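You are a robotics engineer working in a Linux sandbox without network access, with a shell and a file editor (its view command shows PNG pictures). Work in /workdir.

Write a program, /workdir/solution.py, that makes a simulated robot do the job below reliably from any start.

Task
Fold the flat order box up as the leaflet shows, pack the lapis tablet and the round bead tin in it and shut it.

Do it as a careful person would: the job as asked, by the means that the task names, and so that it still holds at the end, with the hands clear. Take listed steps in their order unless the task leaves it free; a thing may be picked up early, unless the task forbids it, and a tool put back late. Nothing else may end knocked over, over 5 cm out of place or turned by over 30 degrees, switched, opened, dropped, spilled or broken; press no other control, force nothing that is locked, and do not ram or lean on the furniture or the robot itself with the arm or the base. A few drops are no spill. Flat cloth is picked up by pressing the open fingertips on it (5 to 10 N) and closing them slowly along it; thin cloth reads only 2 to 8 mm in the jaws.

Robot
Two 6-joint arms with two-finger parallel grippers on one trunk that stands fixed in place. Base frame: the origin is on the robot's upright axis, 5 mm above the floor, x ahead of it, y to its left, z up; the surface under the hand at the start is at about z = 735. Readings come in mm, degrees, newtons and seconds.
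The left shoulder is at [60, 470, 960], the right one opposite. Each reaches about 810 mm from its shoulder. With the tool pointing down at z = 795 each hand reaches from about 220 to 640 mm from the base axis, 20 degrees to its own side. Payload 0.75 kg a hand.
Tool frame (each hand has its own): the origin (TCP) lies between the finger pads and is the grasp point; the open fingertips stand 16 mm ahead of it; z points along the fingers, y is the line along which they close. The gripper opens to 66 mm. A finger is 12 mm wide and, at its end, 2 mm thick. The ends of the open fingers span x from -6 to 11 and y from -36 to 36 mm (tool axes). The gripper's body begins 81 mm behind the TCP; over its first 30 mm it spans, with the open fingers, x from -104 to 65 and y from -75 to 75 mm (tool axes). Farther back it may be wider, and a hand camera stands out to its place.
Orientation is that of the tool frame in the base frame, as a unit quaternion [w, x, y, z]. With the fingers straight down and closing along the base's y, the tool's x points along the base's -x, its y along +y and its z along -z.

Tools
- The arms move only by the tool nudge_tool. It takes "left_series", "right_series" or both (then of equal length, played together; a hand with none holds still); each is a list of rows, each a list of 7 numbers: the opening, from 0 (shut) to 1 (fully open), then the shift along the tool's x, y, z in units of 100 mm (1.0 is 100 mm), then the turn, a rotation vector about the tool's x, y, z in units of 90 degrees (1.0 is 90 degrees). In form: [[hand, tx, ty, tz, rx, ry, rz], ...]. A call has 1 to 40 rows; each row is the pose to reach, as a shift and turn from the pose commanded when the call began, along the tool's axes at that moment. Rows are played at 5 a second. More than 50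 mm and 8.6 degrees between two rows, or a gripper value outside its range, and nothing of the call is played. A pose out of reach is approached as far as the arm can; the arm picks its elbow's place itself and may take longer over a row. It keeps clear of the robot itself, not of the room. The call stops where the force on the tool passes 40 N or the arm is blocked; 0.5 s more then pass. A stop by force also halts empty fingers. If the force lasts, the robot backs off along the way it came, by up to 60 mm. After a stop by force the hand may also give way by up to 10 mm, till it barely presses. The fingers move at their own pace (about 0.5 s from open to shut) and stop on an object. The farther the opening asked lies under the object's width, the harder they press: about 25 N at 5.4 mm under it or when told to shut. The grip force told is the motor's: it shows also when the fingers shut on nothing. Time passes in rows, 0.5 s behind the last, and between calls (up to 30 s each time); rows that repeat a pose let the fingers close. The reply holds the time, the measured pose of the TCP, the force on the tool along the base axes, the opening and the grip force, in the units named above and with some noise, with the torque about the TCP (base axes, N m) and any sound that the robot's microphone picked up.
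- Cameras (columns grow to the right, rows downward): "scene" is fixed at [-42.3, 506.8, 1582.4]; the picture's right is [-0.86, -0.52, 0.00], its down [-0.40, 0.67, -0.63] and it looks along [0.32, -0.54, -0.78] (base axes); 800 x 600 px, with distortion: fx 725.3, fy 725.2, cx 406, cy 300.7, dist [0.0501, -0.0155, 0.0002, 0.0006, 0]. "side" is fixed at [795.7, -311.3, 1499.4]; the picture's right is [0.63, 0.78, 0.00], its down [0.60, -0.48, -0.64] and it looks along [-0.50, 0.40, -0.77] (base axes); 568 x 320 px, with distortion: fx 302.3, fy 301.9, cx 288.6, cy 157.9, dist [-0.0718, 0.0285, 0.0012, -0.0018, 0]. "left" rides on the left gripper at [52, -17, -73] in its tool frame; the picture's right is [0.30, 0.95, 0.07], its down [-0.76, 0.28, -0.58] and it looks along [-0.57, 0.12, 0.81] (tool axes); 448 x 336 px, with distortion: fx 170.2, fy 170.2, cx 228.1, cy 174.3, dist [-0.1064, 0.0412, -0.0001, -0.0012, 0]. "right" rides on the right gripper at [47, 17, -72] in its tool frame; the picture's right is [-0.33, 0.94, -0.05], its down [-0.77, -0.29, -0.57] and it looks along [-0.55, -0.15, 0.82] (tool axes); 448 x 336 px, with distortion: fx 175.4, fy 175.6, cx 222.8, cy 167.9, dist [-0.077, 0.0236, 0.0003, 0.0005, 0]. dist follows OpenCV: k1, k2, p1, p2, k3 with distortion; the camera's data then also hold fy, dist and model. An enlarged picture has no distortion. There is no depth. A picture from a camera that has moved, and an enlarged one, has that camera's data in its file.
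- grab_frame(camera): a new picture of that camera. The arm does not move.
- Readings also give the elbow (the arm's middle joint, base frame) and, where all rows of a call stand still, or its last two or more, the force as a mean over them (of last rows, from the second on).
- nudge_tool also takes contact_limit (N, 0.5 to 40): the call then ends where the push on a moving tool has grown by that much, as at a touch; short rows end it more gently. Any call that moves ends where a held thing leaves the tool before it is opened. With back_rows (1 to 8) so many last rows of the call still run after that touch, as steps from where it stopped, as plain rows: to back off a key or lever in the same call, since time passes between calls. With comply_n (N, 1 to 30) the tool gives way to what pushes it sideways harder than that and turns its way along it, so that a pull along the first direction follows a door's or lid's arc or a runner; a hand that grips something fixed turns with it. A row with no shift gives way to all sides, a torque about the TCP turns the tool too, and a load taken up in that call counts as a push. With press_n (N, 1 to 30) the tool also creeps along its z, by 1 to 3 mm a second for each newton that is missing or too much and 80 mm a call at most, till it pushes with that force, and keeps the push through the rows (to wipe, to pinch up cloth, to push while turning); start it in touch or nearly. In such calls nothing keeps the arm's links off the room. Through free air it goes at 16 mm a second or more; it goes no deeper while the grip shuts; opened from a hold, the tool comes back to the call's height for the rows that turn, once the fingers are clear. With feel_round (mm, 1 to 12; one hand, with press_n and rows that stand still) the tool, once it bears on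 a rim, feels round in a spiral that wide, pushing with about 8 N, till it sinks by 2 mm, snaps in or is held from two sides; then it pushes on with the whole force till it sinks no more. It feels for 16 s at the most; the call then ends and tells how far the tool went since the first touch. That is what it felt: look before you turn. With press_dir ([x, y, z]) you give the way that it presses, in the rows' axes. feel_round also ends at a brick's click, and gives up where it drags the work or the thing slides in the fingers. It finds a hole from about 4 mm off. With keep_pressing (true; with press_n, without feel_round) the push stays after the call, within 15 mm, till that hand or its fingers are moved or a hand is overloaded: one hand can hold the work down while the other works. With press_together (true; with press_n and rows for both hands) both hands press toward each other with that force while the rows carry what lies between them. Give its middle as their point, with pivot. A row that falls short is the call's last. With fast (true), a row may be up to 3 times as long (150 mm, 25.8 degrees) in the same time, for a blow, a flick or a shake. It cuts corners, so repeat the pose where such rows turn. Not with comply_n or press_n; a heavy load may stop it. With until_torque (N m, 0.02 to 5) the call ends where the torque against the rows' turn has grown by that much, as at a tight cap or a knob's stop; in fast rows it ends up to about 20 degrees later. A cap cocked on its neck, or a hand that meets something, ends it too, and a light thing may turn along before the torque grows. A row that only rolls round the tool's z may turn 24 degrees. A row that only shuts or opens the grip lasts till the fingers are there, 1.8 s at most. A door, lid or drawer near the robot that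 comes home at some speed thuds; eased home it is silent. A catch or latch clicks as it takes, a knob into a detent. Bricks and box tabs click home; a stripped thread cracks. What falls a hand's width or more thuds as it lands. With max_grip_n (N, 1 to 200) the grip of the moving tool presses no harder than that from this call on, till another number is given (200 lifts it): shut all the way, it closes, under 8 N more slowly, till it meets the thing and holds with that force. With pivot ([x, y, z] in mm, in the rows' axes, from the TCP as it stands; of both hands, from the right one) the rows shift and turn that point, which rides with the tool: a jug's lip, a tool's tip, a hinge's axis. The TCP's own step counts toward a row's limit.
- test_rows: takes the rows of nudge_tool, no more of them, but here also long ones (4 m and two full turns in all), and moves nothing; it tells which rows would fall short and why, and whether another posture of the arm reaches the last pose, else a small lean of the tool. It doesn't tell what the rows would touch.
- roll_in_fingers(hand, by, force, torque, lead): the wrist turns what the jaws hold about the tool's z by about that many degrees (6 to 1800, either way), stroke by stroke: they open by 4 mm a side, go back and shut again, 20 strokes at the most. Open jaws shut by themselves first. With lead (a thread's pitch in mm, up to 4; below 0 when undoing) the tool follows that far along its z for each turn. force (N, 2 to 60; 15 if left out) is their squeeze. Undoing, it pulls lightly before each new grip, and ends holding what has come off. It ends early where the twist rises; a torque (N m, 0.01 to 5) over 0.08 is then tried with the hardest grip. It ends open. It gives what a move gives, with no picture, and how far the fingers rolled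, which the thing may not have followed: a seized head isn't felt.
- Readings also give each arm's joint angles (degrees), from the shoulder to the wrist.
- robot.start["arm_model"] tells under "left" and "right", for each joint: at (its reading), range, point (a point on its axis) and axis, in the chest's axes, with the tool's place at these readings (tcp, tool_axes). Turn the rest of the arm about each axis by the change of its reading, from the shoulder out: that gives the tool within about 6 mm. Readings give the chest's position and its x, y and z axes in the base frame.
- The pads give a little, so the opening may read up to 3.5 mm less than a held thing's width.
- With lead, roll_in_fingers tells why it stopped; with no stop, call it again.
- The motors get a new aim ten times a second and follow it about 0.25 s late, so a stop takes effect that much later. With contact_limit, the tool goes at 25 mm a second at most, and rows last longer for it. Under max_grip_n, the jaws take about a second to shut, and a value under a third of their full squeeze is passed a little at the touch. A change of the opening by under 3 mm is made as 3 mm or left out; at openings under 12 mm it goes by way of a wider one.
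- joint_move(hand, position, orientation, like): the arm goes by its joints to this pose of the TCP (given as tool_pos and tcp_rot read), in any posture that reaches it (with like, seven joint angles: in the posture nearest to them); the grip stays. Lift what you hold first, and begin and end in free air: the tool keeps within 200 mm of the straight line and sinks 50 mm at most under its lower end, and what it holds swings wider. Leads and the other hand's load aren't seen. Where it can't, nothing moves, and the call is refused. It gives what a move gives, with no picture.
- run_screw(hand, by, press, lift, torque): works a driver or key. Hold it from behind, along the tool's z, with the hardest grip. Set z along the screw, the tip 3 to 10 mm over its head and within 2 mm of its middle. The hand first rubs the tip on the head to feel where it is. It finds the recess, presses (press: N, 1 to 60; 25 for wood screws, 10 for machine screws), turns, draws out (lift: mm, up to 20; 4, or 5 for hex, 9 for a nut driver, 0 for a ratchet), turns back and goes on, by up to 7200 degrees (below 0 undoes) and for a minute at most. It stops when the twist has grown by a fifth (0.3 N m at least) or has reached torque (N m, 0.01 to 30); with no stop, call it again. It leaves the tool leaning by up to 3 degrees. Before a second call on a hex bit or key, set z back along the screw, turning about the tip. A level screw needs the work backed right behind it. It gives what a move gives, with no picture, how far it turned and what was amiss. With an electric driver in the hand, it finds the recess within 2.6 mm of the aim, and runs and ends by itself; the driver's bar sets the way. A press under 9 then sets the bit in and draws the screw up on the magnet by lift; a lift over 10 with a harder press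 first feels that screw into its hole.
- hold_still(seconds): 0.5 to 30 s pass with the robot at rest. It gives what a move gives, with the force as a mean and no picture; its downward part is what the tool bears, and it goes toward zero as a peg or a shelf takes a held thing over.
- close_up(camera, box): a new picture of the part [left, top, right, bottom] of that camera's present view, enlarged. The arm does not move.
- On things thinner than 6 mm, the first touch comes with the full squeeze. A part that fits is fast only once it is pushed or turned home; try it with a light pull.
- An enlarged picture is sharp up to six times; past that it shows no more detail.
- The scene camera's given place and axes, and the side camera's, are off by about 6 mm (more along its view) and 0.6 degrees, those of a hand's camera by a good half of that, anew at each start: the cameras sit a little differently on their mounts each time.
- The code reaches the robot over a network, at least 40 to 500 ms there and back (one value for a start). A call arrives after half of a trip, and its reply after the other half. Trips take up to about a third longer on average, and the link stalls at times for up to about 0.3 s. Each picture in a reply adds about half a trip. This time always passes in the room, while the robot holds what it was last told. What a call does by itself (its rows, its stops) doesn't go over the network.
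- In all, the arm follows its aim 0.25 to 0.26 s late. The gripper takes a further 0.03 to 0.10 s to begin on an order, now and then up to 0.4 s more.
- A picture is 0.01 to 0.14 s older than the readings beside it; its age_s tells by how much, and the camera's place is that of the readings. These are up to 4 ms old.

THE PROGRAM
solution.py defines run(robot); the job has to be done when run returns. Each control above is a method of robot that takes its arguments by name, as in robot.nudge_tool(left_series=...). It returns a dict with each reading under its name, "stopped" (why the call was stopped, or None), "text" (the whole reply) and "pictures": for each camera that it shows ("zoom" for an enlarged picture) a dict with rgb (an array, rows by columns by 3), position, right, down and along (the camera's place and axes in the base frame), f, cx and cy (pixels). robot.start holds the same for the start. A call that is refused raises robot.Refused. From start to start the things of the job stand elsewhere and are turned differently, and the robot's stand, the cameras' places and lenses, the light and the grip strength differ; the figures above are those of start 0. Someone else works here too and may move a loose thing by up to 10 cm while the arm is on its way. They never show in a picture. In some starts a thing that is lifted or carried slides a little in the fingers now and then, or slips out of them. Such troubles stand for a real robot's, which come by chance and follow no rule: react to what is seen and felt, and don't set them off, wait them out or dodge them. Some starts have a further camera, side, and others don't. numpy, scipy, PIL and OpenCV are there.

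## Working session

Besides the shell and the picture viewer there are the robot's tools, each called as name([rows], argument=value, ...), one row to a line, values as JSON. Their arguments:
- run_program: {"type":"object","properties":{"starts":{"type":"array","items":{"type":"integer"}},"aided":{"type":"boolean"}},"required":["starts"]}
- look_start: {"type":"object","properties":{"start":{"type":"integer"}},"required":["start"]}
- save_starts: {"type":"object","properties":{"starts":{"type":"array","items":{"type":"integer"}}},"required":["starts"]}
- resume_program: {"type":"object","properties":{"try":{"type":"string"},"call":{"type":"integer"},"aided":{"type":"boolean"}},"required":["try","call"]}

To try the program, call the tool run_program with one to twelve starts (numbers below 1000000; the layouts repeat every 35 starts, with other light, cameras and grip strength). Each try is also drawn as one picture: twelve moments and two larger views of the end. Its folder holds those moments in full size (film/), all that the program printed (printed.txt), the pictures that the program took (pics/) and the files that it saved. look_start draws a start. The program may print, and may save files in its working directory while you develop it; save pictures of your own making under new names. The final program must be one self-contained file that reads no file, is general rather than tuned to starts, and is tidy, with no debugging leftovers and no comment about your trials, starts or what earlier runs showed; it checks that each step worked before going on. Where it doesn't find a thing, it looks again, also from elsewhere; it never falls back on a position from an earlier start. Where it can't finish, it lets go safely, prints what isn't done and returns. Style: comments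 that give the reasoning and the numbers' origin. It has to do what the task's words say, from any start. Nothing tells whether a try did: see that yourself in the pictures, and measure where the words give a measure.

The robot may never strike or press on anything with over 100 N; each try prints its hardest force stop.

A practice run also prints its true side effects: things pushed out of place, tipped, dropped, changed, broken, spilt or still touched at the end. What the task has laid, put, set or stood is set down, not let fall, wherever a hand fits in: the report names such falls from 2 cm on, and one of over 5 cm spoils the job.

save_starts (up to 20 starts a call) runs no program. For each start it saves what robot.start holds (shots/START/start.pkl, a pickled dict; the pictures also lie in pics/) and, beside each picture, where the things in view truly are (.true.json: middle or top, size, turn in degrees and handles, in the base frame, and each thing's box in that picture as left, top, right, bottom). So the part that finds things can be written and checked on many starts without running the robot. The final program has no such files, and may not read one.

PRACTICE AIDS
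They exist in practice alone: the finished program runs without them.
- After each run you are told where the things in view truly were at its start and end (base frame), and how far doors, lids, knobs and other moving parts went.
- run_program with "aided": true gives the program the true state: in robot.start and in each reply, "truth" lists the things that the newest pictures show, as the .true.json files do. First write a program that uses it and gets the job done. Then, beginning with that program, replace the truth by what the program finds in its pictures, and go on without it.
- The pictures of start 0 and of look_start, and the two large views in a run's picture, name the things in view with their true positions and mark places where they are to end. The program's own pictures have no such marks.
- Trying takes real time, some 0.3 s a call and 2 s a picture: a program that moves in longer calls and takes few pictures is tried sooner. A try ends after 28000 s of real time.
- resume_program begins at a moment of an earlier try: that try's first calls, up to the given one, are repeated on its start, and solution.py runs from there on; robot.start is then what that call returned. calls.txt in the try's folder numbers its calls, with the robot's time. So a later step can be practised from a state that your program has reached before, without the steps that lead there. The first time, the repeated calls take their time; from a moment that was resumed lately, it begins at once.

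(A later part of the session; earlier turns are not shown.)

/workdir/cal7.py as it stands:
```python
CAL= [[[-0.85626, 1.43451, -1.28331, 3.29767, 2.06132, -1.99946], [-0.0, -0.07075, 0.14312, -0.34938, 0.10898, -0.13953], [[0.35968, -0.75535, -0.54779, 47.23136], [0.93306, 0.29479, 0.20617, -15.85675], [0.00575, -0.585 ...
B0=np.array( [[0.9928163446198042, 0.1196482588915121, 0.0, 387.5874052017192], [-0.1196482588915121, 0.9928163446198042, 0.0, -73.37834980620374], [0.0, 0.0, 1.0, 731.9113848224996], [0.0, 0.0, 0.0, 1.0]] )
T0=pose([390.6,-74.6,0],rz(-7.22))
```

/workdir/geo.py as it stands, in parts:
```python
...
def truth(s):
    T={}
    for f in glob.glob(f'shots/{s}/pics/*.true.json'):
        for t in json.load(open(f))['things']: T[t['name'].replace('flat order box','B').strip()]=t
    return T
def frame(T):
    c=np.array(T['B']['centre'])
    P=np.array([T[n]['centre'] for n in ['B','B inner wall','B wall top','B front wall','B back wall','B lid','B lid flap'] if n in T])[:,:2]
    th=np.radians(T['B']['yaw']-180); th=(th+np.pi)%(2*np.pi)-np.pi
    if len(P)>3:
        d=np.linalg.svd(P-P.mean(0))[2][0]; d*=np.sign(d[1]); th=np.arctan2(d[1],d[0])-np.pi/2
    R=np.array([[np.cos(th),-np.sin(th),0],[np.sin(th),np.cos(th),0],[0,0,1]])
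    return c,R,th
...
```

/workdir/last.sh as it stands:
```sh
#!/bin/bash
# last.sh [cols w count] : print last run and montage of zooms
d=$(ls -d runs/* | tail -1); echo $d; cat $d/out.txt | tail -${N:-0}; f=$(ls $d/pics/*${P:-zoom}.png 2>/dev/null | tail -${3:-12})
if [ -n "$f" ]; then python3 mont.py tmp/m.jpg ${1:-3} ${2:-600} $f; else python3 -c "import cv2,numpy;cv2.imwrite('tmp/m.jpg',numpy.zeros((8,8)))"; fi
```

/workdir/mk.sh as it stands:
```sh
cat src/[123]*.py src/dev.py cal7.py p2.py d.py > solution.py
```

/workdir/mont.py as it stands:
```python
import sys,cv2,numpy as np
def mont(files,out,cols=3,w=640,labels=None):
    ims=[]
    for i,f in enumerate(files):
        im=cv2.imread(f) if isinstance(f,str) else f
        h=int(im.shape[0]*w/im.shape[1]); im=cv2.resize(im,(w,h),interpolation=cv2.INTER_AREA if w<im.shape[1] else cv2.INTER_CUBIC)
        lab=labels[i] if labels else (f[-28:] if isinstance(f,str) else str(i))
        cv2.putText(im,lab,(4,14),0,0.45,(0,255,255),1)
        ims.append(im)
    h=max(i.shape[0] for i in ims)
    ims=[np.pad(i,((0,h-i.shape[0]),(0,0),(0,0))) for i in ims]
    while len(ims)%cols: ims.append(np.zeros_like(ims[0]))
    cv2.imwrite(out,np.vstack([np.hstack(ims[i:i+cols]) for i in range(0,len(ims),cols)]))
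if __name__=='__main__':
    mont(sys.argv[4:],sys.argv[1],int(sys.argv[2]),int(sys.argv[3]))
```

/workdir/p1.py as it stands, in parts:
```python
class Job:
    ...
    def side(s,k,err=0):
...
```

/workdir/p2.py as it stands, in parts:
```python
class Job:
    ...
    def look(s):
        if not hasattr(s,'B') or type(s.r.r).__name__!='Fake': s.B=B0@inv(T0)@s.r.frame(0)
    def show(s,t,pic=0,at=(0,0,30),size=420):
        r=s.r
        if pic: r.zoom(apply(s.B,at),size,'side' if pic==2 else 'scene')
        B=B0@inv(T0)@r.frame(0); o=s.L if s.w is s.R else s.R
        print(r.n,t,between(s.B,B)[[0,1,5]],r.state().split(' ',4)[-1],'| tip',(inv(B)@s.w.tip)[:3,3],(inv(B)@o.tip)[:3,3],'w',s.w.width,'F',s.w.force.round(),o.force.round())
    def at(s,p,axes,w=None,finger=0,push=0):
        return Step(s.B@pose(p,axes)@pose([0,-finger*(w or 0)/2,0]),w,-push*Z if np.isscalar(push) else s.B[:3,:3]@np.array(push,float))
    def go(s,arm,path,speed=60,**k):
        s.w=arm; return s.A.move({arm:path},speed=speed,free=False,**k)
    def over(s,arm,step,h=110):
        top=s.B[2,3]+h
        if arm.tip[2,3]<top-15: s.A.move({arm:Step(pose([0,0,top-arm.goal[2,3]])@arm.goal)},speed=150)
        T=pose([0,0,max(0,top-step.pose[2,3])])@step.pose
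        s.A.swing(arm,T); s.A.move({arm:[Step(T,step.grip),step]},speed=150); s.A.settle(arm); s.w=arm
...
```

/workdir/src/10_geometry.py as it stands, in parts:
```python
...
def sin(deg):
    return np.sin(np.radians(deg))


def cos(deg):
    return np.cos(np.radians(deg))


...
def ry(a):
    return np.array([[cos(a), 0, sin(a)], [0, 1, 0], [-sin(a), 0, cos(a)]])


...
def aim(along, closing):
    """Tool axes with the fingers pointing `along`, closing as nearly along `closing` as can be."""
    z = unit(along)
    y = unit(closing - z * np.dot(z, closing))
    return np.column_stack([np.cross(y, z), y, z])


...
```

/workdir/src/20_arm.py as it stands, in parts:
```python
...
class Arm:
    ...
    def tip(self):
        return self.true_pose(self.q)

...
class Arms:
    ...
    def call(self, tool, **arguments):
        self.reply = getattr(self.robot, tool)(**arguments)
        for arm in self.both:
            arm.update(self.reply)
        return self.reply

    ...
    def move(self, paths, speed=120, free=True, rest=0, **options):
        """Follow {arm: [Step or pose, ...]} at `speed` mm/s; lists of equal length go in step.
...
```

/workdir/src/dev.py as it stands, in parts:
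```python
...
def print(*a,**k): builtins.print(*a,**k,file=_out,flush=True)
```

View /workdir/tmp/m.jpg

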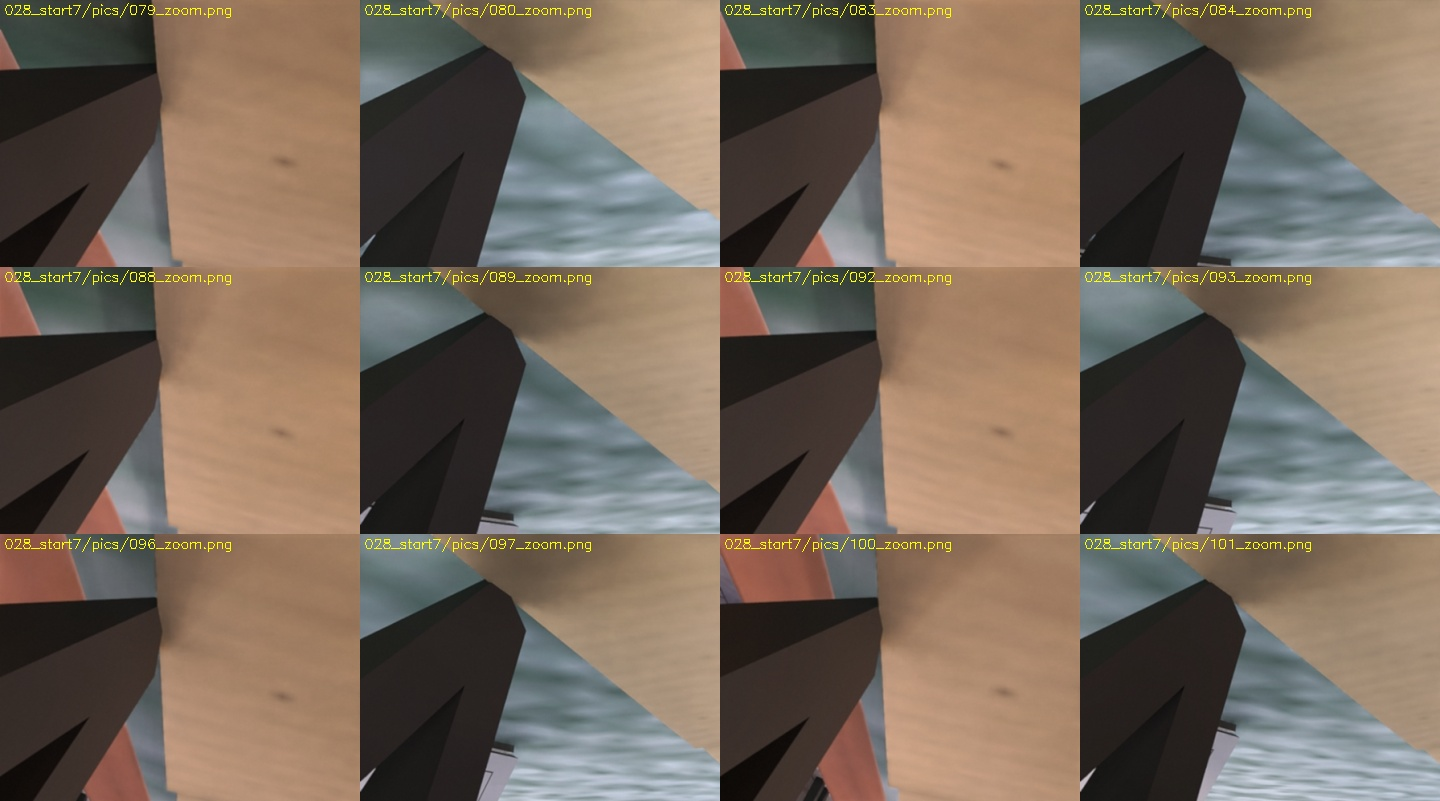

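```bash
cd /workdir && cat > d.py <<'EOF'
def steps(j,L,R):
    K={R:1,L:-1}
    def f(arm,x,z,tilt,push=0,down=0,y=-30,w=66,lean=20):
        k=K[arm]; return j.at([k*x,y-k*5,z+1.7],ry(-k*tilt)@aim([0,k*sin(lean),-cos(lean)],-k*X),w,-1,[-k*push,0,-down])
    def both(*ps,speed=30,**k): j.A.move({a:[f(a,*p) for p in ps] for a in(L,R)},speed=speed,free=False,**k)
    def cu(): j.r.close_up(camera='left',box=[140,115,180,145]); j.r.close_up(camera='right',box=[150,130,190,160])
    for a in(L,R): j.over(a,f(a,138,10,-5))
    for trial in range(2):
        both((136,0,-5)); both((129,-1,-5,0,2),(129,-1,-5,4,4),(129,0,-5,18,2),speed=20); j.show('squeeze'); cu()
        for a in(5,10,14,18,22,27,33,40):
            both((81.5+47.8*cos(a),47.8*sin(a),min(a-7,3),18*cos(a)+3*sin(a),18*sin(a)-3*cos(a)),speed=30); j.r.grab_frame(camera='side'); j.show(str(a))
            if a>12 and j.r.T['Rs']['now']<a/2-3: break
            if a>12: cu()
        both((136,25,-5),speed=60); j.show('off'); j.look()
EOF
bash mk.sh;python3 fake.py 7; cat out.txt | cut -c1-110 | grep -v tip
```

```text
(no output)
```

resume_program(try="025_start7", call=53, aided=true)

```text
start 7: the program ran to its end; ended at 101 s after 61 calls; force stops 0; side effects: none; picture: runs/029_start7/film.png
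truly, at the start (base frame, mm): flat order box middle [391.0, -75.0, 736.0], turned 173.0 degrees; lapis tablet middle [486.0, 283.0, 742.0], turned 86.0 degrees; flat order box inside top [390.0, -76.0, 737.0], turned 173.0 degrees; round bead tin middle [370.0, 200.0, 743.0], turned 9.0 degrees; flat order box inner wall middle [410.0, 79.0, 736.0], turned to 0.0 degrees (shut 90.0, open 0.0); flat order box wall top middle [407.0, 52.0, 736.0], turned to -0.0 degrees (shut 90.0, open 0.0); flat order box front wall middle [403.0, 25.0, 736.0], turned to -0.0 degrees (shut 90.0, open 0.0); flat order box right front ear middle [299.0, 40.0, 736.0], turned to -0.0 degrees (shut 90.0, open 0.0); flat order box right back ear middle [273.0, -161.0, 736.0], turned to 0.0 degrees (shut 90.0, open 0.0); flat order box back wall middle [378.0, -175.0, 736.0], turned to -0.0 degrees (shut 90.0, open 0.0); flat order box right side middle [286.0, -61.0, 736.0], turned to -0.0 degrees (shut 90.0, open 0.0); flat order box left front ear middle [508.0, 14.0, 736.0], turned to -0.0 degrees (shut 90.0, open 0.0); flat order box right lid wing middle [271.0, -260.0, 736.0], turned to 0.0 degrees (shut 90.0, open 0.0); flat order box lid middle [366.0, -269.0, 736.0], turned to 0.0 degrees (shut 90.0, open 0.0); flat order box left back ear middle [483.0, -187.0, 736.0], turned to 0.0 degrees (shut 90.0, open 0.0); flat order box left side middle [495.0, -88.0, 736.0], turned to -0.0 degrees (shut 90.0, open 0.0)
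truly, at the end (base frame, mm): flat order box middle [381.0, -72.0, 736.0], turned 169.0 degrees; lapis tablet middle [486.0, 283.0, 742.0], turned 86.0 degrees; flat order box inside top [380.0, -74.0, 737.0], turned 169.0 degrees; round bead tin middle [370.0, 200.0, 743.0], turned 9.0 degrees; flat order box right side middle [277.0, -52.0, 736.0], turned to 1.1 degrees (shut 90.0, open 0.0); flat order box left side middle [484.0, -92.0, 736.0], turned to 1.0 degrees (shut 90.0, open 0.0); flat order box left back ear middle [465.0, -191.0, 736.0], turned to 0.1 degrees (shut 90.0, open 0.0); flat order box right back ear middle [258.0, -151.0, 736.0], turned to 0.2 degrees (shut 90.0, open 0.0); flat order box back wall middle [362.0, -171.0, 736.0], turned to 0.1 degrees (shut 90.0, open 0.0); flat order box right front ear middle [296.0, 48.0, 736.0], turned to 0.0 degrees (shut 90.0, open 0.0); flat order box left front ear middle [503.0, 8.0, 736.0], turned to -0.2 degrees (shut 90.0, open 0.0); flat order box left lid wing middle [437.0, -286.0, 736.0], turned to 0.1 degrees (shut 90.0, open 0.0); flat order box front wall middle [400.0, 27.0, 736.0], turned to -0.3 degrees (shut 90.0, open 0.0); flat order box right lid wing middle [249.0, -250.0, 736.0], turned to 0.3 degrees (shut 90.0, open 0.0); flat order box wall top middle [405.0, 54.0, 736.0], turned to 0.1 degrees (shut 90.0, open 0.0); flat order box lid middle [344.0, -265.0, 736.0], turned to 0.0 degrees (shut 90.0, open 0.0)
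truly, parts that move: flat order box inner wall turns from 90 (shut) to 0 (open) degrees: 0 at the start, 0 to 0.1 on the way, 0.1 at the end; flat order box wall top turns from 90 (shut) to 0 (open) degrees: -0 at the start, -0 to 0.1 on the way, 0.1 at the end; flat order box front wall turns from 90 (shut) to 0 (open) degrees: -0 at the start, -0.3 to 0.1 on the way, -0.3 at the end; flat order box right front ear turns from 90 (shut) to 0 (open) degrees: -0 at the start, -0 to 0.3 on the way, 0 at the end; flat order box right back ear turns from 90 (shut) to 0 (open) degrees: 0 at the start, 0 to 0.2 on the way, 0.2 at the end; flat order box back wall turns from 90 (shut) to 0 (open) degrees: -0 at the start, -1 to 0.1 on the way, 0.1 at the end; flat order box right side turns from 90 (shut) to 0 (open) degrees: -0 at the start, -0.2 to 10.5 on the way, 1.1 at the end; flat order box left front ear turns from 90 (shut) to 0 (open) degrees: -0 at the start, -0.2 to -0 on the way, -0.2 at the end
```

```bash
cd /workdir && N=60 bash last.sh 4 360 12
```

```text
runs/029_start7
  # 0 start None taken
13 squeeze [ 1.8 -0.9 -0.9] t1  | tip [ 96.  -34.9   7.2] [-97.6 -24.5   4.2] w 66.0 F [21.  1. -3.] [-12.  -1.  -2.]
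17 5 [ 1.8 -2.  -0.4] t0 Rs1 Bk-1 | tip [ 95.9 -34.2   9.4] [-97.8 -25.    8.4] w 66.0 F [20.  2. -3.] [-18.  10.   2.]
19 10 [ 2.2 -1.8 -0.4] t0 Rs7 Ls7 | tip [ 95.9 -34.    8.9] [-97.2 -25.    8.5] w 66.0 F [20.  0. -4.] [-18.  12.   2.]
21 14 [ 1.4 -1.9 -0.9] t0 Rs8 Ls7 Bk-1 | tip [ 95.8 -34.   10. ] [-97.  -25.1   9.1] w 66.0 F [17.  0. -5.] [-14.   3.  -4.]
25 18 [ 1.7 -2.  -1. ] t1 Rs9 Ls7 Bk-1 | tip [ 95.6 -34.3  13.7] [-97.  -24.9  10.7] w 66.0 F [21.  1. -4.] [-14.   1.  -4.]
29 22 [ 0.3 -2.4 -1.3] t1 Rs10 Ls7 Bk-1 | tip [ 95.6 -34.6  15.6] [-96.8 -24.5  12.6] w 66.0 F [21.  1. -3.] [-16.   5.  -4.]
33 27 [-0.6 -2.6 -1.8] t1 Rs10 Ls8 Bk-1 | tip [ 95.5 -35.   17.9] [-96.8 -24.4  13.6] w 66.0 F [22.  1. -3.] [-16.   6.  -4.]
37 33 [-12.6  -1.3  -3.4] t0  | tip [ 82.1 -25.7  15.1] [-50.5 -13.9  25.2] w 65.6 F [ 4.  4. -2.] [-1.  2. -4.]
38 off [-12.6  -1.3  -3.4] t0  | tip [117.6 -27.9  29.4] [-89.2 -28.   29.5] w 65.6 F [-8. -4.  1.] [  4. -10.  -4.]
40 squeeze [ 1.4 -0.6 -0.2] t0  | tip [ 96.1 -35.9   5.1] [-97.6 -23.5   4.5] w 66.0 F [16. -3. -4.] [-15.   4.  -2.]
44 5 [ 2.  -2.   0.5] t0 Bk-1 | tip [ 96.3 -35.2   9.6] [-97.6 -23.7   9.3] w 66.0 F [20.  1. -4.] [-19.  12.   1.]
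46 10 [ 2.4 -1.9  0.3] t0 Rs7 Ls7 | tip [ 95.4 -35.5   8.5] [-97.3 -23.2   7.8] w 66.0 F [19. -0. -3.] [-19.  12.   3.]
48 14 [ 1.2 -2.7 -0.3] t0 Rs8 Ls8 Bk-1 | tip [ 95.4 -35.5  10.8] [-97.4 -23.3   9.8] w 66.0 F [20.  1. -3.] [-15.   5.  -2.]
52 18 [ 1.4 -2.9 -0.4] t1 Rs8 Ls8 Bk-1 | tip [ 95.  -36.1  12. ] [-97.6 -23.1  10. ] w 66.0 F [18. -1. -4.] [-14.   3.  -4.]
56 22 [ 0.9 -3.  -0.5] t1 Rs9 Ls8 Bk-1 | tip [ 95.6 -35.8  14.7] [-96.9 -23.2  12.8] w 66.0 F [19. -0. -5.] [-16.   6.  -4.]
60 27 [ 0.6 -3.2 -0.9] t1 Rs10 Ls8 Bk-1 | tip [ 95.2 -35.9  17.4] [-96.9 -23.4  12.9] w 66.0 F [19. -1. -4.] [-14.   4.  -4.]
61 off [ 2.2  2.4 -0.3] t0 Rs1 Ls1 | tip [102.  -35.9  29.7] [-104.2  -27.4   29.7] w 65.6 F [-6. -4.  1.] [ 4. -8. -2.]
```

```bash
cd /workdir && cat > d.py <<'EOF'
def steps(j,L,R):
    K={R:1,L:-1}
    def f(arm,x,z,tilt,push=0,down=0,dy=5,y=-10,w=66,lean=15):
        k=K[arm]; return j.at([k*x,y-k*dy,z+1.3],ry(-k*tilt)@aim([0,k*sin(lean),-cos(lean)],-k*X),w,-1,[-k*push,k*push*dy/129,-down])
    def both(*ps,speed=30,**k): j.A.move({a:[f(a,*p) for p in ps] for a in(L,R)},speed=speed,free=False,**k)
    for a in(L,R): j.over(a,f(a,138,10,-5,0,0,40))
    for dy in(40,65,95):
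        both((136,10,-5,0,0,dy),(136,0,-5,0,0,dy),speed=60); both((129,0,-5,0,0,dy),(129,0,-5,12,0,dy),speed=20); j.show('squeeze %d'%dy)
        both((129,6,-5,12,0,dy)); j.show('lift'); j.A.call('hold_still',seconds=3); j.r.grab_frame(camera='side'); j.show('lift')
        both((129,0,-5,12,0,dy),(140,3,-5,0,0,dy)); j.show('off'); j.look()
    # top friction: L backs the near edge, R rubs the floor
    j.A.move({R:f(R,140,30,0,0,0,50),L:[f(L,140,0,-5,0,0,10),f(L,129.5,-1,-5,0,8,10)]},free=False)
    ax=aim([0,.4,-1],-X)
    for p in(0,10,20):
        j.go(R,j.at([85,-40,10],ax,0)); z=10 if p==0 else 5
        j.go(R,[j.at([85,-40,z],ax,0),j.at([85,-40,z],ax,0,push=p)],30); j.show('press %d'%p)
        for x in(78,70,60,50): j.go(R,j.at([x,-40,z],ax,0,push=p),20); j.show(' x%d'%x)
        j.go(R,j.at([58,-40,15],ax,0))
EOF
bash mk.sh;python3 fake.py 7; cat out.txt | cut -c1-110 | grep -v tip
```

```text
(no output)
```

resume_program(try="025_start7", call=53, aided=true)

```text
start 7: the program ran to its end; ended at 127 s after 52 calls; force stops 0; side effects: the hand isn't clear of order box; picture: runs/030_start7/film.png
truly, at the start (base frame, mm): flat order box middle [391.0, -75.0, 736.0], turned 173.0 degrees; lapis tablet middle [486.0, 283.0, 742.0], turned 86.0 degrees; flat order box inside top [390.0, -76.0, 737.0], turned 173.0 degrees; round bead tin middle [370.0, 200.0, 743.0], turned 9.0 degrees; flat order box inner wall middle [410.0, 79.0, 736.0], turned to 0.0 degrees (shut 90.0, open 0.0); flat order box wall top middle [407.0, 52.0, 736.0], turned to -0.0 degrees (shut 90.0, open 0.0); flat order box front wall middle [403.0, 25.0, 736.0], turned to -0.0 degrees (shut 90.0, open 0.0); flat order box right front ear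 middle [299.0, 40.0, 736.0], turned to -0.0 degrees (shut 90.0, open 0.0); flat order box right back ear middle [273.0, -161.0, 736.0], turned to 0.0 degrees (shut 90.0, open 0.0); flat order box back wall middle [378.0, -175.0, 736.0], turned to -0.0 degrees (shut 90.0, open 0.0); flat order box right side middle [286.0, -61.0, 736.0], turned to -0.0 degrees (shut 90.0, open 0.0); flat order box left front ear middle [508.0, 14.0, 736.0], turned to -0.0 degrees (shut 90.0, open 0.0); flat order box right lid wing middle [271.0, -260.0, 736.0], turned to 0.0 degrees (shut 90.0, open 0.0); flat order box lid middle [366.0, -269.0, 736.0], turned to 0.0 degrees (shut 90.0, open 0.0); flat order box left back ear middle [483.0, -187.0, 736.0], turned to 0.0 degrees (shut 90.0, open 0.0); flat order box left side middle [495.0, -88.0, 736.0], turned to -0.0 degrees (shut 90.0, open 0.0)
truly, at the end (base frame, mm): flat order box middle [361.0, -61.0, 736.0], turned 157.0 degrees; lapis tablet middle [486.0, 283.0, 742.0], turned 86.0 degrees; flat order box inside top [360.0, -63.0, 737.0], turned 157.0 degrees; round bead tin middle [370.0, 200.0, 743.0], turned 9.0 degrees; flat order box right side middle [264.0, -20.0, 736.0], turned to -0.0 degrees (shut 90.0, open 0.0); flat order box left side middle [458.0, -103.0, 736.0], turned to 0.0 degrees (shut 90.0, open 0.0); flat order box left back ear middle [419.0, -195.0, 736.0], turned to 0.0 degrees (shut 90.0, open 0.0); flat order box back wall middle [322.0, -154.0, 736.0], turned to -0.0 degrees (shut 90.0, open 0.0); flat order box right front ear middle [304.0, 74.0, 736.0], turned to 0.0 degrees (shut 90.0, open 0.0); flat order box right back ear middle [225.0, -113.0, 736.0], turned to 0.0 degrees (shut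 90.0, open 0.0); flat order box front wall middle [400.0, 31.0, 736.0], turned to -0.0 degrees (shut 90.0, open 0.0); flat order box left front ear middle [498.0, -8.0, 736.0], turned to 0.0 degrees (shut 90.0, open 0.0); flat order box wall top middle [411.0, 57.0, 736.0], turned to 0.0 degrees (shut 90.0, open 0.0); flat order box left lid wing middle [371.0, -282.0, 736.0], turned to 0.0 degrees (shut 90.0, open 0.0); flat order box lid middle [285.0, -242.0, 736.0], turned to 0.0 degrees (shut 90.0, open 0.0); flat order box inner wall middle [422.0, 81.0, 736.0], turned to -0.0 degrees (shut 90.0, open 0.0)
truly, parts that move: flat order box inner wall turns from 90 (shut) to 0 (open) degrees: 0 at the start, 0 to 0 on the way, -0 at the end; flat order box wall top turns from 90 (shut) to 0 (open) degrees: -0 at the start, -0 to -0 on the way, 0 at the end; flat order box front wall turns from 90 (shut) to 0 (open) degrees: -0 at the start, -0 to -0 on the way, -0 at the end; flat order box right front ear turns from 90 (shut) to 0 (open) degrees: -0 at the start, -0 to -0 on the way, 0 at the end; flat order box right back ear turns from 90 (shut) to 0 (open) degrees: 0 at the start, 0 to 0 on the way, 0 at the end; flat order box back wall turns from 90 (shut) to 0 (open) degrees: -0 at the start, -0 to -0 on the way, -0 at the end; flat order box right side turns from 90 (shut) to 0 (open) degrees: -0 at the start, -0 to -0 on the way, -0 at the end; flat order box left front ear turns from 90 (shut) to 0 (open) degrees: -0 at the start, -0 to -0 on the way, 0 at the end
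```

```bash
cd /workdir && N=60 bash last.sh 4 360 12
```

```text
runs/030_start7
  # 0 start None taken
14 squeeze 40 [-1.1  3.7 -7.6] t0  | tip [ 97.3 -34.1   4.2] [-85.9  17.6   8.3] w 66.0 F [11.  4.  1.] [-1.  2. -1.]
15 lift [-10.1   4.7  -6.5] t0  | tip [ 97.1 -35.9   7.5] [-75.6  19.   15.4] w 65.6 F [ 6.  4. -4.] [ 2. -5. -2.]
17 lift [-10.1   4.7  -6.5] t0  | tip [ 96.6 -35.8   7.7] [-75.2  19.4  16. ] w 65.6 F [ 7.  5. -4.] [ 2. -6. -3.]
18 off [-10.1   4.7  -6.5] t0  | tip [122.6 -42.5   7. ] [-98.2  15.7   8.2] w 65.6 F [-6. -5.  2.] [ 4. -9. -4.]
20 squeeze 65 [-5.9 -2.2 -7.2] t0  | tip [ 97.5 -51.4   4.5] [-87.2  46.8   8.4] w 65.6 F [3. 1. 2.] [-2.  4. -1.]
21 lift [-7.9 -1.9 -7. ] t0  | tip [ 96.6 -54.    9. ] [-81.9  45.9  17.6] w 65.6 F [ 6.  4. -4.] [ 3. -5. -3.]
23 lift [-7.9 -1.9 -7. ] t0  | tip [ 95.  -54.9   8.5] [-81.8  45.9  17.8] w 65.6 F [ 7.  4. -3.] [ 4. -5. -4.]
24 off [-7.9 -1.9 -7. ] t0  | tip [123.4 -58.8   7.7] [-105.3   44.1    8.2] w 65.6 F [-6. -4.  2.] [ 4. -6. -3.]
26 squeeze 95 [-7.9  5.2 -1.1] t0  | tip [  94.1 -100.1    4.7] [-83.6  74.8   9.1] w 65.6 F [ 1. -0.  2.] [-2.  2. -1.]
27 lift [-9.   5.2 -1.2] t0  | tip [ 93.9 -99.8  10.2] [-79.7  73.3  18.4] w 65.6 F [ 4.  3. -4.] [ 2. -4. -4.]
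29 lift [-9.   5.2 -1.2] t0  | tip [  93.6 -100.1   10.2] [-79.7  73.4  18.6] w 65.6 F [ 5.  3. -4.] [ 2. -4. -3.]
30 off [-9.   5.2 -1.2] t0  | tip [ 118.3 -107.5    7.1] [-99.3  77.3   7.9] w 65.6 F [-4. -2.  2.] [ 4. -6. -4.]
33 press 0 [ 0.  0. -0.] t0  | tip [ 86.1 -37.2  10.2] [-104.7    4.4    2.4] w 0.0 F [2. 1. 3.] [-10.  24.  22.]
34  x78 [ 0.  0. -0.] t0  | tip [ 80.2 -35.7   9.7] [-104.7    4.4    2.4] w 0.0 F [ 6.  3. -5.] [-12.  23.  21.]
35  x70 [ 0.  0. -0.] t0  | tip [ 71.6 -36.1   9.3] [-104.7    4.4    2.4] w 0.0 F [ 5.  4. -3.] [-12.  23.  20.]
36  x60 [ 0.  0. -0.] t0  | tip [ 62.  -36.6   9.2] [-104.7    4.4    2.4] w 0.0 F [ 6.  4. -4.] [-12.  23.  21.]
37  x50 [ 0.  0. -0.] t0  | tip [ 52.2 -35.5   9.7] [-104.7    4.4    2.4] w 0.0 F [ 6.  4. -4.] [-12.  23.  22.]
40 press 10 [ 0.  0. -0.] t0  | tip [ 87.1 -36.6   5.8] [-104.6    4.4    2.4] w 0.0 F [0. 2. 2.] [-12.  23.  21.]
41  x78 [-4.2 -0.2 -0. ] t0  | tip [ 86.3 -38.2   4.7] [-100.3    4.6    2.4] w 0.0 F [7. 3. 1.] [-11.  23.  21.]
42  x70 [-6.6 -1.1 -0.2] t0  | tip [ 82.7 -38.5   4.5] [-97.3   4.5   2.3] w 0.0 F [7. 3. 1.] [-9. 18. 18.]
43  x60 [-6.2 -1.4 -0.2] t0  | tip [ 72.7 -38.4   4.9] [-97.3   4.5   2.4] w 0.0 F [7. 2. 1.] [-8. 16. 17.]
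44  x50 [-6.2 -1.6 -0.3] t0  | tip [ 63.7 -37.6   5.2] [-97.4   4.4   2.3] w 0.0 F [8. 1. 2.] [-8. 15. 16.]
47 press 20 [-5.6 -1.8 -0.5] t0  | tip [ 92.  -35.8   4.7] [-97.7   4.    2.4] w 0.0 F [1. 1. 8.] [-7. 16. 16.]
48  x78 [-5.9 -2.7 -0.6] t0  | tip [ 91.5 -35.8   4.5] [-97.4   4.7   2.4] w 0.0 F [10.  4.  6.] [-8. 15. 17.]
49  x70 [-5.9 -2.7 -0.6] t0  | tip [ 86.3 -36.8   4.7] [-97.4   4.7   2.4] w 0.0 F [12.  1.  6.] [-8. 17. 18.]
50  x60 [-5.9 -2.7 -0.6] t0  | tip [ 77.9 -38.2   4.8] [-97.4   4.7   2.4] w 0.0 F [10.  0.  6.] [-8. 17. 17.]
51  x50 [-6.  -2.7 -0.7] t0  | tip [ 67.6 -37.8   5.1] [-97.3   4.6   2.4] w 0.0 F [10. -1.  6.] [-8. 17. 17.][ WARN:0@0.007] global loadsave.cpp:1063 imwrite_ Unsupported depth image for selected encoder is fallbacked to CV_8U.
```

```bash
cd /workdir
cat > d.py <<'EOF'
def steps(j,L,R):
    K={R:1,L:-1}
    def f(arm,x,z,tilt,push=0,down=0,y=-30,w=66,lean=22):
        k=K[arm]; return j.at([k*x,y+k*4.5,z+4.85*sin(lean)],ry(-k*tilt)@aim([0,k*sin(lean),-cos(lean)],-k*X),w,-1,[-k*push,0,-down])
    def both(*ps,speed=30,**k): j.A.move({a:[f(a,*p) for p in ps] for a in(L,R)},speed=speed,free=False,**k)
    def sh(t): j.r.grab_frame(camera='side'); j.show(t)
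    for a in(L,R): j.over(a,f(a,135,10,-5))
    j.A.move({L:[f(L,131,4,-5),f(L,131,-1,-5)],R:[f(R,135,4,-5),f(R,135,-1,-5),f(R,127,-1,-5,2,2)]},speed=20,free=False); sh('touch')
    both((129,-1,-5,10,2),(129,0,-5,28,0),speed=30); sh('squeeze')
    for z,t,d in((8,0,0),(13,5,1),(16,8,3),(19,8,5),(22,8,8),(25,8,10)):
        both((81.5+(47.8**2-z*z)**.5,z,t,27,d),speed=30); sh(str(z))
    both((125,10,0,0,0),(136,10,-5),speed=40); sh('off'); j.look()
    both((135,.5,-10),(128,.5,-10),speed=20); sh('again')
    for a in(15,25,35,50,70,90):
        both((81.5+47.8*cos(a),47.8*sin(a)-4-a/12,-10*cos(a),min(14,4/sin(a))),speed=30); sh('b%d'%a)
EOF
bash mk.sh;python3 fake.py 7; cat out.txt | cut -c1-110 | grep -v tip
```

```text
hands 6 [array([-37.,  77., -99.]), array([ -37.,   77., -104.])]
hands 4 [array([-37.,  77., -99.]), array([ -37.,   77., -104.])]
hands 2 [array([-37.,  77., -99.]), array([ -37.,   77., -104.])]
hands 1 [array([-37.,  77., -88.]), array([-30.,  77., -99.])]
hands 5 [array([-37.,  77., -99.]), array([ -37.,   77., -104.])]
hands 1 [array([-37.,  69., -99.]), array([ -37.,   69., -104.])]
hands 0 [array([ -8.,  38., -51.]), array([-23.,  57., -51.])]
```

resume_program(try="025_start7", call=53, aided=true)

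```text
start 7: the program ran to its end; ended at 94 s after 39 calls; force stops 0; side effects: none; picture: runs/031_start7/film.png
truly, at the start (base frame, mm): flat order box middle [391.0, -75.0, 736.0], turned 173.0 degrees; lapis tablet middle [486.0, 283.0, 742.0], turned 86.0 degrees; flat order box inside top [390.0, -76.0, 737.0], turned 173.0 degrees; round bead tin middle [370.0, 200.0, 743.0], turned 9.0 degrees; flat order box inner wall middle [410.0, 79.0, 736.0], turned to 0.0 degrees (shut 90.0, open 0.0); flat order box wall top middle [407.0, 52.0, 736.0], turned to -0.0 degrees (shut 90.0, open 0.0); flat order box front wall middle [403.0, 25.0, 736.0], turned to -0.0 degrees (shut 90.0, open 0.0); flat order box right front ear middle [299.0, 40.0, 736.0], turned to -0.0 degrees (shut 90.0, open 0.0); flat order box right back ear middle [273.0, -161.0, 736.0], turned to 0.0 degrees (shut 90.0, open 0.0); flat order box back wall middle [378.0, -175.0, 736.0], turned to -0.0 degrees (shut 90.0, open 0.0); flat order box right side middle [286.0, -61.0, 736.0], turned to -0.0 degrees (shut 90.0, open 0.0); flat order box left front ear middle [508.0, 14.0, 736.0], turned to -0.0 degrees (shut 90.0, open 0.0); flat order box right lid wing middle [271.0, -260.0, 736.0], turned to 0.0 degrees (shut 90.0, open 0.0); flat order box lid middle [366.0, -269.0, 736.0], turned to 0.0 degrees (shut 90.0, open 0.0); flat order box left back ear middle [483.0, -187.0, 736.0], turned to 0.0 degrees (shut 90.0, open 0.0); flat order box left side middle [495.0, -88.0, 736.0], turned to -0.0 degrees (shut 90.0, open 0.0)
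truly, at the end (base frame, mm): flat order box middle [338.0, -71.0, 736.0], turned 177.0 degrees; lapis tablet middle [486.0, 283.0, 742.0], turned 86.0 degrees; flat order box inside top [338.0, -73.0, 737.0], turned 177.0 degrees; round bead tin middle [370.0, 200.0, 743.0], turned 9.0 degrees; flat order box left side middle [444.0, -76.0, 736.0], turned to 0.7 degrees (shut 90.0, open 0.0); flat order box left back ear middle [439.0, -177.0, 736.0], turned to 0.0 degrees (shut 90.0, open 0.0); flat order box back wall middle [333.0, -172.0, 736.0], turned to -0.0 degrees (shut 90.0, open 0.0); flat order box right side middle [233.0, -66.0, 736.0], turned to -0.0 degrees (shut 90.0, open 0.0); flat order box right back ear middle [228.0, -166.0, 736.0], turned to 0.0 degrees (shut 90.0, open 0.0); flat order box front wall middle [343.0, 29.0, 736.0], turned to -0.0 degrees (shut 90.0, open 0.0); flat order box left front ear middle [449.0, 26.0, 736.0], turned to 0.0 degrees (shut 90.0, open 0.0); flat order box right front ear middle [238.0, 36.0, 736.0], turned to 0.0 degrees (shut 90.0, open 0.0); flat order box left lid wing middle [424.0, -275.0, 736.0], turned to 0.0 degrees (shut 90.0, open 0.0); flat order box lid middle [329.0, -267.0, 736.0], turned to 0.0 degrees (shut 90.0, open 0.0); flat order box wall top middle [345.0, 57.0, 736.0], turned to 0.0 degrees (shut 90.0, open 0.0); flat order box right lid wing middle [233.0, -266.0, 736.0], turned to 0.0 degrees (shut 90.0, open 0.0)
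truly, parts that move: flat order box inner wall turns from 90 (shut) to 0 (open) degrees: 0 at the start, 0 to 0 on the way, 0 at the end; flat order box wall top turns from 90 (shut) to 0 (open) degrees: -0 at the start, -0 to -0 on the way, 0 at the end; flat order box front wall turns from 90 (shut) to 0 (open) degrees: -0 at the start, -0 to -0 on the way, -0 at the end; flat order box right front ear turns from 90 (shut) to 0 (open) degrees: -0 at the start, -0 to -0 on the way, 0 at the end; flat order box right back ear turns from 90 (shut) to 0 (open) degrees: 0 at the start, 0 to 0 on the way, 0 at the end; flat order box back wall turns from 90 (shut) to 0 (open) degrees: -0 at the start, -0 to -0 on the way, -0 at the end; flat order box right side turns from 90 (shut) to 0 (open) degrees: -0 at the start, -0 to -0 on the way, -0 at the end; flat order box left front ear turns from 90 (shut) to 0 (open) degrees: -0 at the start, -0 to -0 on the way, 0 at the end
```

```bash
cd /workdir && N=60 bash last.sh 4 360 12 2>/dev/null
```

```text
runs/031_start7
  # 0 start None taken
9 touch [-0.2 -1.4  0.1] t0  | tip [ 96.3 -24.6   4.5] [-96.5 -35.3   6.9] w 66.0 F [11.  5. -3.] [-5.  8.  5.]
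11 squeeze [-24.7   2.5   2.4] t0  | tip [ 97.6 -22.7   6.1] [-28.4 -20.5  12.6] w 66.0 F [9. 1. 2.] [ 0.  1. -4.]
13 8 [-31.4   2.1   3.2] t0  | tip [ 96.4 -23.1   3.7] [-20.2 -21.7  19.8] w 66.0 F [10.  4. -0.] [-6.  9.  1.]
15 13 [-31.    1.4   2.6] t0 Ls1 | tip [ 96.5 -22.5   5.4] [-26.7 -22.4  20.6] w 65.2 F [9. 3. 1.] [-11.  12.   3.]
17 16 [-27.9   0.1   2.6] t0 Ls1 | tip [ 96.6 -22.9   7.1] [-33.9 -21.8  21.8] w 64.8 F [9. 2. 2.] [-14.  14.   6.]
19 19 [-28.1  -0.3   2.4] t0 Ls1 | tip [ 96.2 -23.6   8. ] [-33.8 -21.   25. ] w 64.2 F [13.  2. -1.] [-13.   9.  -4.]
21 22 [-29.   -1.2   2.4] t0 Ls1 | tip [ 95.9 -24.4   7.6] [-33.1 -21.5  25.9] w 64.0 F [16.  3. -1.] [-4. -7. -2.]
23 25 [-30.1  -2.5   2.4] t0 Ls1 | tip [ 95.8 -25.2   7.6] [-32.6 -19.5  27.3] w 64.2 F [13.  3. -1.] [-12.   7.  -2.]
25 off [-29.1  -1.1   2.4] t0 Ls1 | tip [131.5 -29.2  15.4] [-74.6 -31.8  15.5] w 65.6 F [-7. -3.  3.] [ 5. -9. -4.]
27 again [-0.5 -1.  -0.2] t0 Ls1 | tip [ 97.1 -25.6   8.2] [-96.8 -35.5   9.8] w 66.0 F [10.  4. -4.] [-6. 10.  4.]
29 b15 [-22.   -0.7   2. ] t0 Ls1 | tip [ 98.1 -24.9   8.7] [-50.1 -27.6  19.5] w 65.6 F [ 8.  4. -4.] [-1.  3. -4.]
31 b25 [-23.1  -1.3   2. ] t0 Ls1 | tip [ 99.5 -25.2  15.2] [-49.9 -26.5  25. ] w 65.6 F [ 8.  5. -3.] [-1.  1. -4.]
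33 b35 [-23.1  -1.3   2. ] t0 Ls1 | tip [ 99.6 -25.9  22. ] [-52.3 -28.2  29.9] w 65.6 F [ 7.  5. -4.] [-1.  2. -3.]
35 b50 [-23.1  -1.3   2. ] t0 Ls1 | tip [ 94.3 -26.2  30.1] [-47.8 -28.6  34.5] w 65.6 F [ 8.  4. -3.] [-4.  9.  2.]
37 b70 [-23.1  -1.3   2. ] t0 Ls1 | tip [ 81.3 -27.1  35. ] [-35.4 -29.7  40. ] w 65.6 F [ 7.  5. -3.] [-4.  6.  1.]
39 b90 [-23.1  -1.3   2. ] t0 Ls1 | tip [ 80.4 -37.8  34.3] [-39.1 -36.4  38.7] w 64.0 F [16. -1. -6.] [-16.  13.   3.]
```

```bash
cd /workdir && cat > d.py <<'EOF'
def steps(j,L,R):
    K={R:1,L:-1}
    def f(arm,x,z,tilt,push=0,down=0,dy=-4,y=-30,w=66,lean=36):
        k=K[arm]; return j.at([k*x,y-k*dy,z+4.85*sin(lean)],ry(-k*tilt)@aim([0,k*sin(lean),-cos(lean)],-k*X),w,-1,[-k*push,0,-down])
    def both(*ps,speed=30,**k): j.A.move({a:[f(a,*p) for p in ps] for a in(L,R)},speed=speed,free=False,**k)
    def sh(t): j.r.grab_frame(camera='side'); j.show(t)
    def touch(t):
        both((134,4,t),(134,-1,t,0,3),speed=20); sh('land')
        j.go(R,[f(R,123,-1,t,3,3)],20); j.look(); sh('touch')
    for a in(L,R): j.over(a,f(a,134,10,-5))
    touch(-5)
    both((129,-1,-5,10,3),(129,0,-5,28,1),speed=30); sh('squeeze')
    for z,t,d in((8,0,0),(13,5,1),(16,8,3),(19,8,5),(22,8,8),(25,8,10)):
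        both((81.5+(47.8**2-z*z)**.5,z,t,27,d),speed=30); sh(str(z))
        if norm(L.tip[:3,3]-R.tip[:3,3])<172: break
    both((125,20,0,0,0),(136,10,-5),speed=40); sh('off'); j.look()
    touch(-10)
    for a in(15,25,35,50,70,90):
        both((81.5+47.8*cos(a),47.8*sin(a)-4-a/12,-10*cos(a),min(14,4/sin(a)),0,a/6-4),speed=30); sh('b%d'%a)
EOF
bash mk.sh;python3 fake.py 7; cat out.txt | cut -c1-110 | grep -v tip
```

```text
hands 14 [array([-106.,   28., -150.]), array([  9.,  41., -22.])]
```

resume_program(try="025_start7", call=53, aided=true)

```text
start 7: the program ran to its end; ended at 98 s after 47 calls; force stops 0; side effects: order box right side is still touched; order box left side is still touched; picture: runs/032_start7/film.png
truly, at the start (base frame, mm): flat order box middle [391.0, -75.0, 736.0], turned 173.0 degrees; lapis tablet middle [486.0, 283.0, 742.0], turned 86.0 degrees; flat order box inside top [390.0, -76.0, 737.0], turned 173.0 degrees; round bead tin middle [370.0, 200.0, 743.0], turned 9.0 degrees; flat order box inner wall middle [410.0, 79.0, 736.0], turned to 0.0 degrees (shut 90.0, open 0.0); flat order box wall top middle [407.0, 52.0, 736.0], turned to -0.0 degrees (shut 90.0, open 0.0); flat order box front wall middle [403.0, 25.0, 736.0], turned to -0.0 degrees (shut 90.0, open 0.0); flat order box right front ear middle [299.0, 40.0, 736.0], turned to -0.0 degrees (shut 90.0, open 0.0); flat order box right back ear middle [273.0, -161.0, 736.0], turned to 0.0 degrees (shut 90.0, open 0.0); flat order box back wall middle [378.0, -175.0, 736.0], turned to -0.0 degrees (shut 90.0, open 0.0); flat order box right side middle [286.0, -61.0, 736.0], turned to -0.0 degrees (shut 90.0, open 0.0); flat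 order box left front ear middle [508.0, 14.0, 736.0], turned to -0.0 degrees (shut 90.0, open 0.0); flat order box right lid wing middle [271.0, -260.0, 736.0], turned to 0.0 degrees (shut 90.0, open 0.0); flat order box lid middle [366.0, -269.0, 736.0], turned to 0.0 degrees (shut 90.0, open 0.0); flat order box left back ear middle [483.0, -187.0, 736.0], turned to 0.0 degrees (shut 90.0, open 0.0); flat order box left side middle [495.0, -88.0, 736.0], turned to -0.0 degrees (shut 90.0, open 0.0)
truly, at the end (base frame, mm): flat order box middle [359.0, -72.0, 748.0], turned 164.0 degrees; lapis tablet middle [486.0, 283.0, 742.0], turned 86.0 degrees; flat order box inside top [358.0, -74.0, 749.0], turned 164.0 degrees; round bead tin middle [370.0, 200.0, 743.0], turned 9.0 degrees; flat order box left side middle [458.0, -100.0, 769.0], turned to 17.2 degrees (shut 90.0, open 0.0); flat order box right side middle [296.0, -54.0, 755.0], turned to 137.1 degrees (shut 90.0, open 0.0); flat order box left back ear middle [430.0, -197.0, 770.0], turned to 0.0 degrees (shut 90.0, open 0.0); flat order box back wall middle [331.0, -169.0, 749.0], turned to 0.7 degrees (shut 90.0, open 0.0); flat order box right back ear middle [268.0, -150.0, 756.0], turned to -2.5 degrees (shut 90.0, open 0.0); flat order box front wall middle [386.0, 25.0, 747.0], turned to 0.4 degrees (shut 90.0, open 0.0); flat order box right front ear middle [323.0, 44.0, 755.0], turned to -2.3 degrees (shut 90.0, open 0.0); flat order box left front ear middle [486.0, -2.0, 768.0], turned to -0.1 degrees (shut 90.0, open 0.0); flat order box wall top middle [394.0, 51.0, 747.0], turned to -0.1 degrees (shut 90.0, open 0.0); flat order box left lid wing middle [395.0, -290.0, 764.0], turned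 to 0.0 degrees (shut 90.0, open 0.0); flat order box lid middle [305.0, -261.0, 751.0], turned to 0.4 degrees (shut 90.0, open 0.0); flat order box inner wall middle [401.0, 77.0, 747.0], turned to -0.0 degrees (shut 90.0, open 0.0)
truly, parts that move: flat order box inner wall turns from 90 (shut) to 0 (open) degrees: 0 at the start, 0 to 0 on the way, -0 at the end; flat order box wall top turns from 90 (shut) to 0 (open) degrees: -0 at the start, -0.1 to -0 on the way, -0.1 at the end; flat order box front wall turns from 90 (shut) to 0 (open) degrees: -0 at the start, -0 to 0.5 on the way, 0.4 at the end; flat order box right front ear turns from 90 (shut) to 0 (open) degrees: -0 at the start, -2.3 to -0 on the way, -2.3 at the end; flat order box right back ear turns from 90 (shut) to 0 (open) degrees: 0 at the start, -2.5 to 0 on the way, -2.5 at the end; flat order box back wall turns from 90 (shut) to 0 (open) degrees: -0 at the start, -1 to 1.7 on the way, 0.7 at the end; flat order box right side turns from 90 (shut) to 0 (open) degrees: -0 at the start, -0 to 137.1 on the way, 137.1 at the end; flat order box left front ear turns from 90 (shut) to 0 (open) degrees: -0 at the start, -0.1 to -0 on the way, -0.1 at the end
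```

```bash
cd /workdir && N=60 bash last.sh 4 360 12 2>/dev/null
```

```text
runs/032_start7
  # 0 start None taken
13 land [-0.  -0.1  0. ] t0  | tip [102.5 -26.    5.6] [-100.7  -33.6    5.6] w 65.4 F [-6. -4.  6.] [-3.  9.  8.]
15 touch [-0.  0. -0.] t0  | tip [ 96.1 -27.    5.5] [-97.9 -33.    5.5] w 66.0 F [12.  3. -3.] [-3.  6.  7.]
17 squeeze [-0.3 -0.8  0.7] t1  | tip [ 95.9 -26.7  10.8] [-97.2 -32.6   6.3] w 66.0 F [24. -3. -3.] [-23.   3.  -2.]
19 8 [-9.2 -3.9  3.5] t1 Rs2 Ls3 Bk-1 | tip [ 96.1 -25.7  11.4] [-97.2 -34.5  13.8] w 66.0 F [24.  2. -4.] [-25.   6.   2.]
21 13 [-12.3  -3.1   4. ] t1 Rs9 Ls11 Bk-1 | tip [ 95.3 -25.5  11.6] [-96.6 -35.   15.9] w 66.0 F [22.  2. -4.] [-24.   7.   3.]
23 16 [-11.5  -2.7   3.5] t1 Rs13 Ls14 | tip [ 94.2 -25.6  11. ] [-96.4 -34.8  14.2] w 66.0 F [22.  2. -3.] [-24.   7.   2.]
25 19 [-12.3  -4.4   3.5] t1 Rs14 Ls15 Bk-1 | tip [ 94.6 -25.6  12.1] [-96.  -34.2  16. ] w 66.0 F [22.  2. -5.] [-21.   2.  -2.]
27 22 [-14.8  -4.9   3. ] t0 Rs22 Ls15 | tip [ 94.2 -25.6  12.7] [-94.1 -34.2  16. ] w 66.0 F [22.  1. -4.] [-22.   2.  -2.]
29 25 [-15.1  -4.9   2.9] t0 Rs23 Ls19 | tip [ 93.5 -25.8  14.4] [-93.7 -34.3  17.3] w 66.0 F [22.  0. -4.] [-22.   2.  -1.]
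31 off [1.3 0.2 0.7] t0 Rs8 Ls7 | tip [102.  -26.6  16.5] [-103.8  -31.9   15.1] w 65.6 F [-7. -3.  2.] [ 5. -7. -3.]
33 land [ 0.1  0.  -0.1] t0 Rs8 Ls7 | tip [101.2 -24.5   8.4] [-98.2 -33.5   8.6] w 65.2 F [-7. -5.  7.] [-1.  3.  4.]
35 touch [-0.4 -0.2  0.1] t0 Rs8 Ls8 | tip [ 95.8 -25.9   9. ] [-96.9 -33.    8.5] w 66.0 F [14.  2. -4.] [-2.  5. 10.]
37 b15 [-1.4 -1.5 -0.6] t0 Rs16 Ls18 | tip [ 94.2 -26.4  17.5] [-95.5 -32.6  14.9] w 66.0 F [15.  2. -4.] [-14.   2.  -3.]
39 b25 [ 0.  -1.6 -1.3] t1 Rs19 Ls19 Bk-1 | tip [ 93.2 -26.5  24.7] [-95.3 -32.6  19.4] w 66.0 F [17.  3. -4.] [-11.   1.  -4.]
41 b35 [ 0.1 -2.9 -2.3] t1 Rs19 Ls19 Bk-1 | tip [ 93.4 -27.2  30.7] [-95.1 -32.2  24.4] w 66.0 F [16.  2. -4.] [-12.   2.  -4.]
43 b50 [-0.2 -4.5 -4. ] t5 Rs37 Ls21 | tip [ 92.8 -27.8  40.5] [-92.5 -32.3  29.5] w 66.0 F [16.  1. -3.] [-13.   5.  -1.]
45 b70 [-22.5   0.2  -6.2] t8 Rs113 Ls15 Rb-1 Bk2 | tip [ 92.4 -29.2  39.7] [-41.3 -29.   40.9] w 66.0 F [10.  2. -4.] [-8.  7.  2.]
47 b90 [-28.8   0.5  -9.1] t8 Rs137 Ls17 Rf-2 Rb-2 Bk1 | tip [ 91.7 -30.2  41. ] [-24.2 -27.2  37.4] w 66.0 F [13.  2. -3.] [-13.   8.   3.]
```

```bash
cd /workdir
python3 - <<'EOF'
from geo import *
for s in range(20):
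    T=truth(s); c,R,th=frame(T); print(s,c,round(np.degrees(th)),'tab',T['lapis tablet']['centre'][:2],'tin',T['round bead tin']['centre'][:2],'side' if glob.glob(f'shots/{s}/pics/*side.png') else '')
EOF
```

```text
0 [316.  20. 737.] -21 tab [358.0, 354.0] tin [243.0, 249.0] side
1 [ 481. -258.  739.] -18 tab [558.0, -57.0] tin [342.0, 140.0] side
2 [454.  14. 742.] 2 tab [308.0, 241.0] tin [436.0, 270.0] side
3 [ 468. -221.  751.] -34 tab [392.0, 131.0] tin [287.0, 61.0] side
4 [422. -75. 746.] -15 tab [419.0, 185.0] tin [334.0, 125.0] side
5 [ 381. -269.  745.] 1 tab [438.0, 49.0] tin [345.0, 101.0] side
6 [ 462. -202.  735.] -19 tab [369.0, 16.0] tin [537.0, 65.0] side
7 [391. -75. 736.] -7 tab [486.0, 283.0] tin [370.0, 200.0] side
8 [ 305. -256.  740.] -4 tab [366.0, 41.0] tin [520.0, 28.0] side
9 [417.  31. 750.] 15 tab [358.0, 269.0] tin [311.0, 345.0] side
10 [336. -86. 742.] -14 tab [511.0, 225.0] tin [343.0, 163.0] side
11 [ 486. -186.  741.] -7 tab [602.0, 97.0] tin [467.0, 156.0] side
12 [334. -12. 748.] -30 tab [346.0, 226.0] tin [454.0, 250.0] side
13 [329. -47. 734.] -46 tab [371.0, 180.0] tin [245.0, 172.0] side
14 [473. -55. 750.] 21 tab [364.0, 221.0] tin [405.0, 351.0] side
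15 [ 426. -216.  747.] 16 tab [541.0, 58.0] tin [304.0, 21.0] side
16 [427. -49. 750.] -19 tab [497.0, 169.0] tin [468.0, 249.0] side
17 [ 386. -225.  747.] 29 tab [599.0, 21.0] tin [411.0, 29.0] side
18 [ 345. -145.  749.] 7 tab [412.0, 87.0] tin [412.0, 251.0] side
19 [ 390. -166.  732.] 3 tab [496.0, 13.0] tin [283.0, 75.0] side
```

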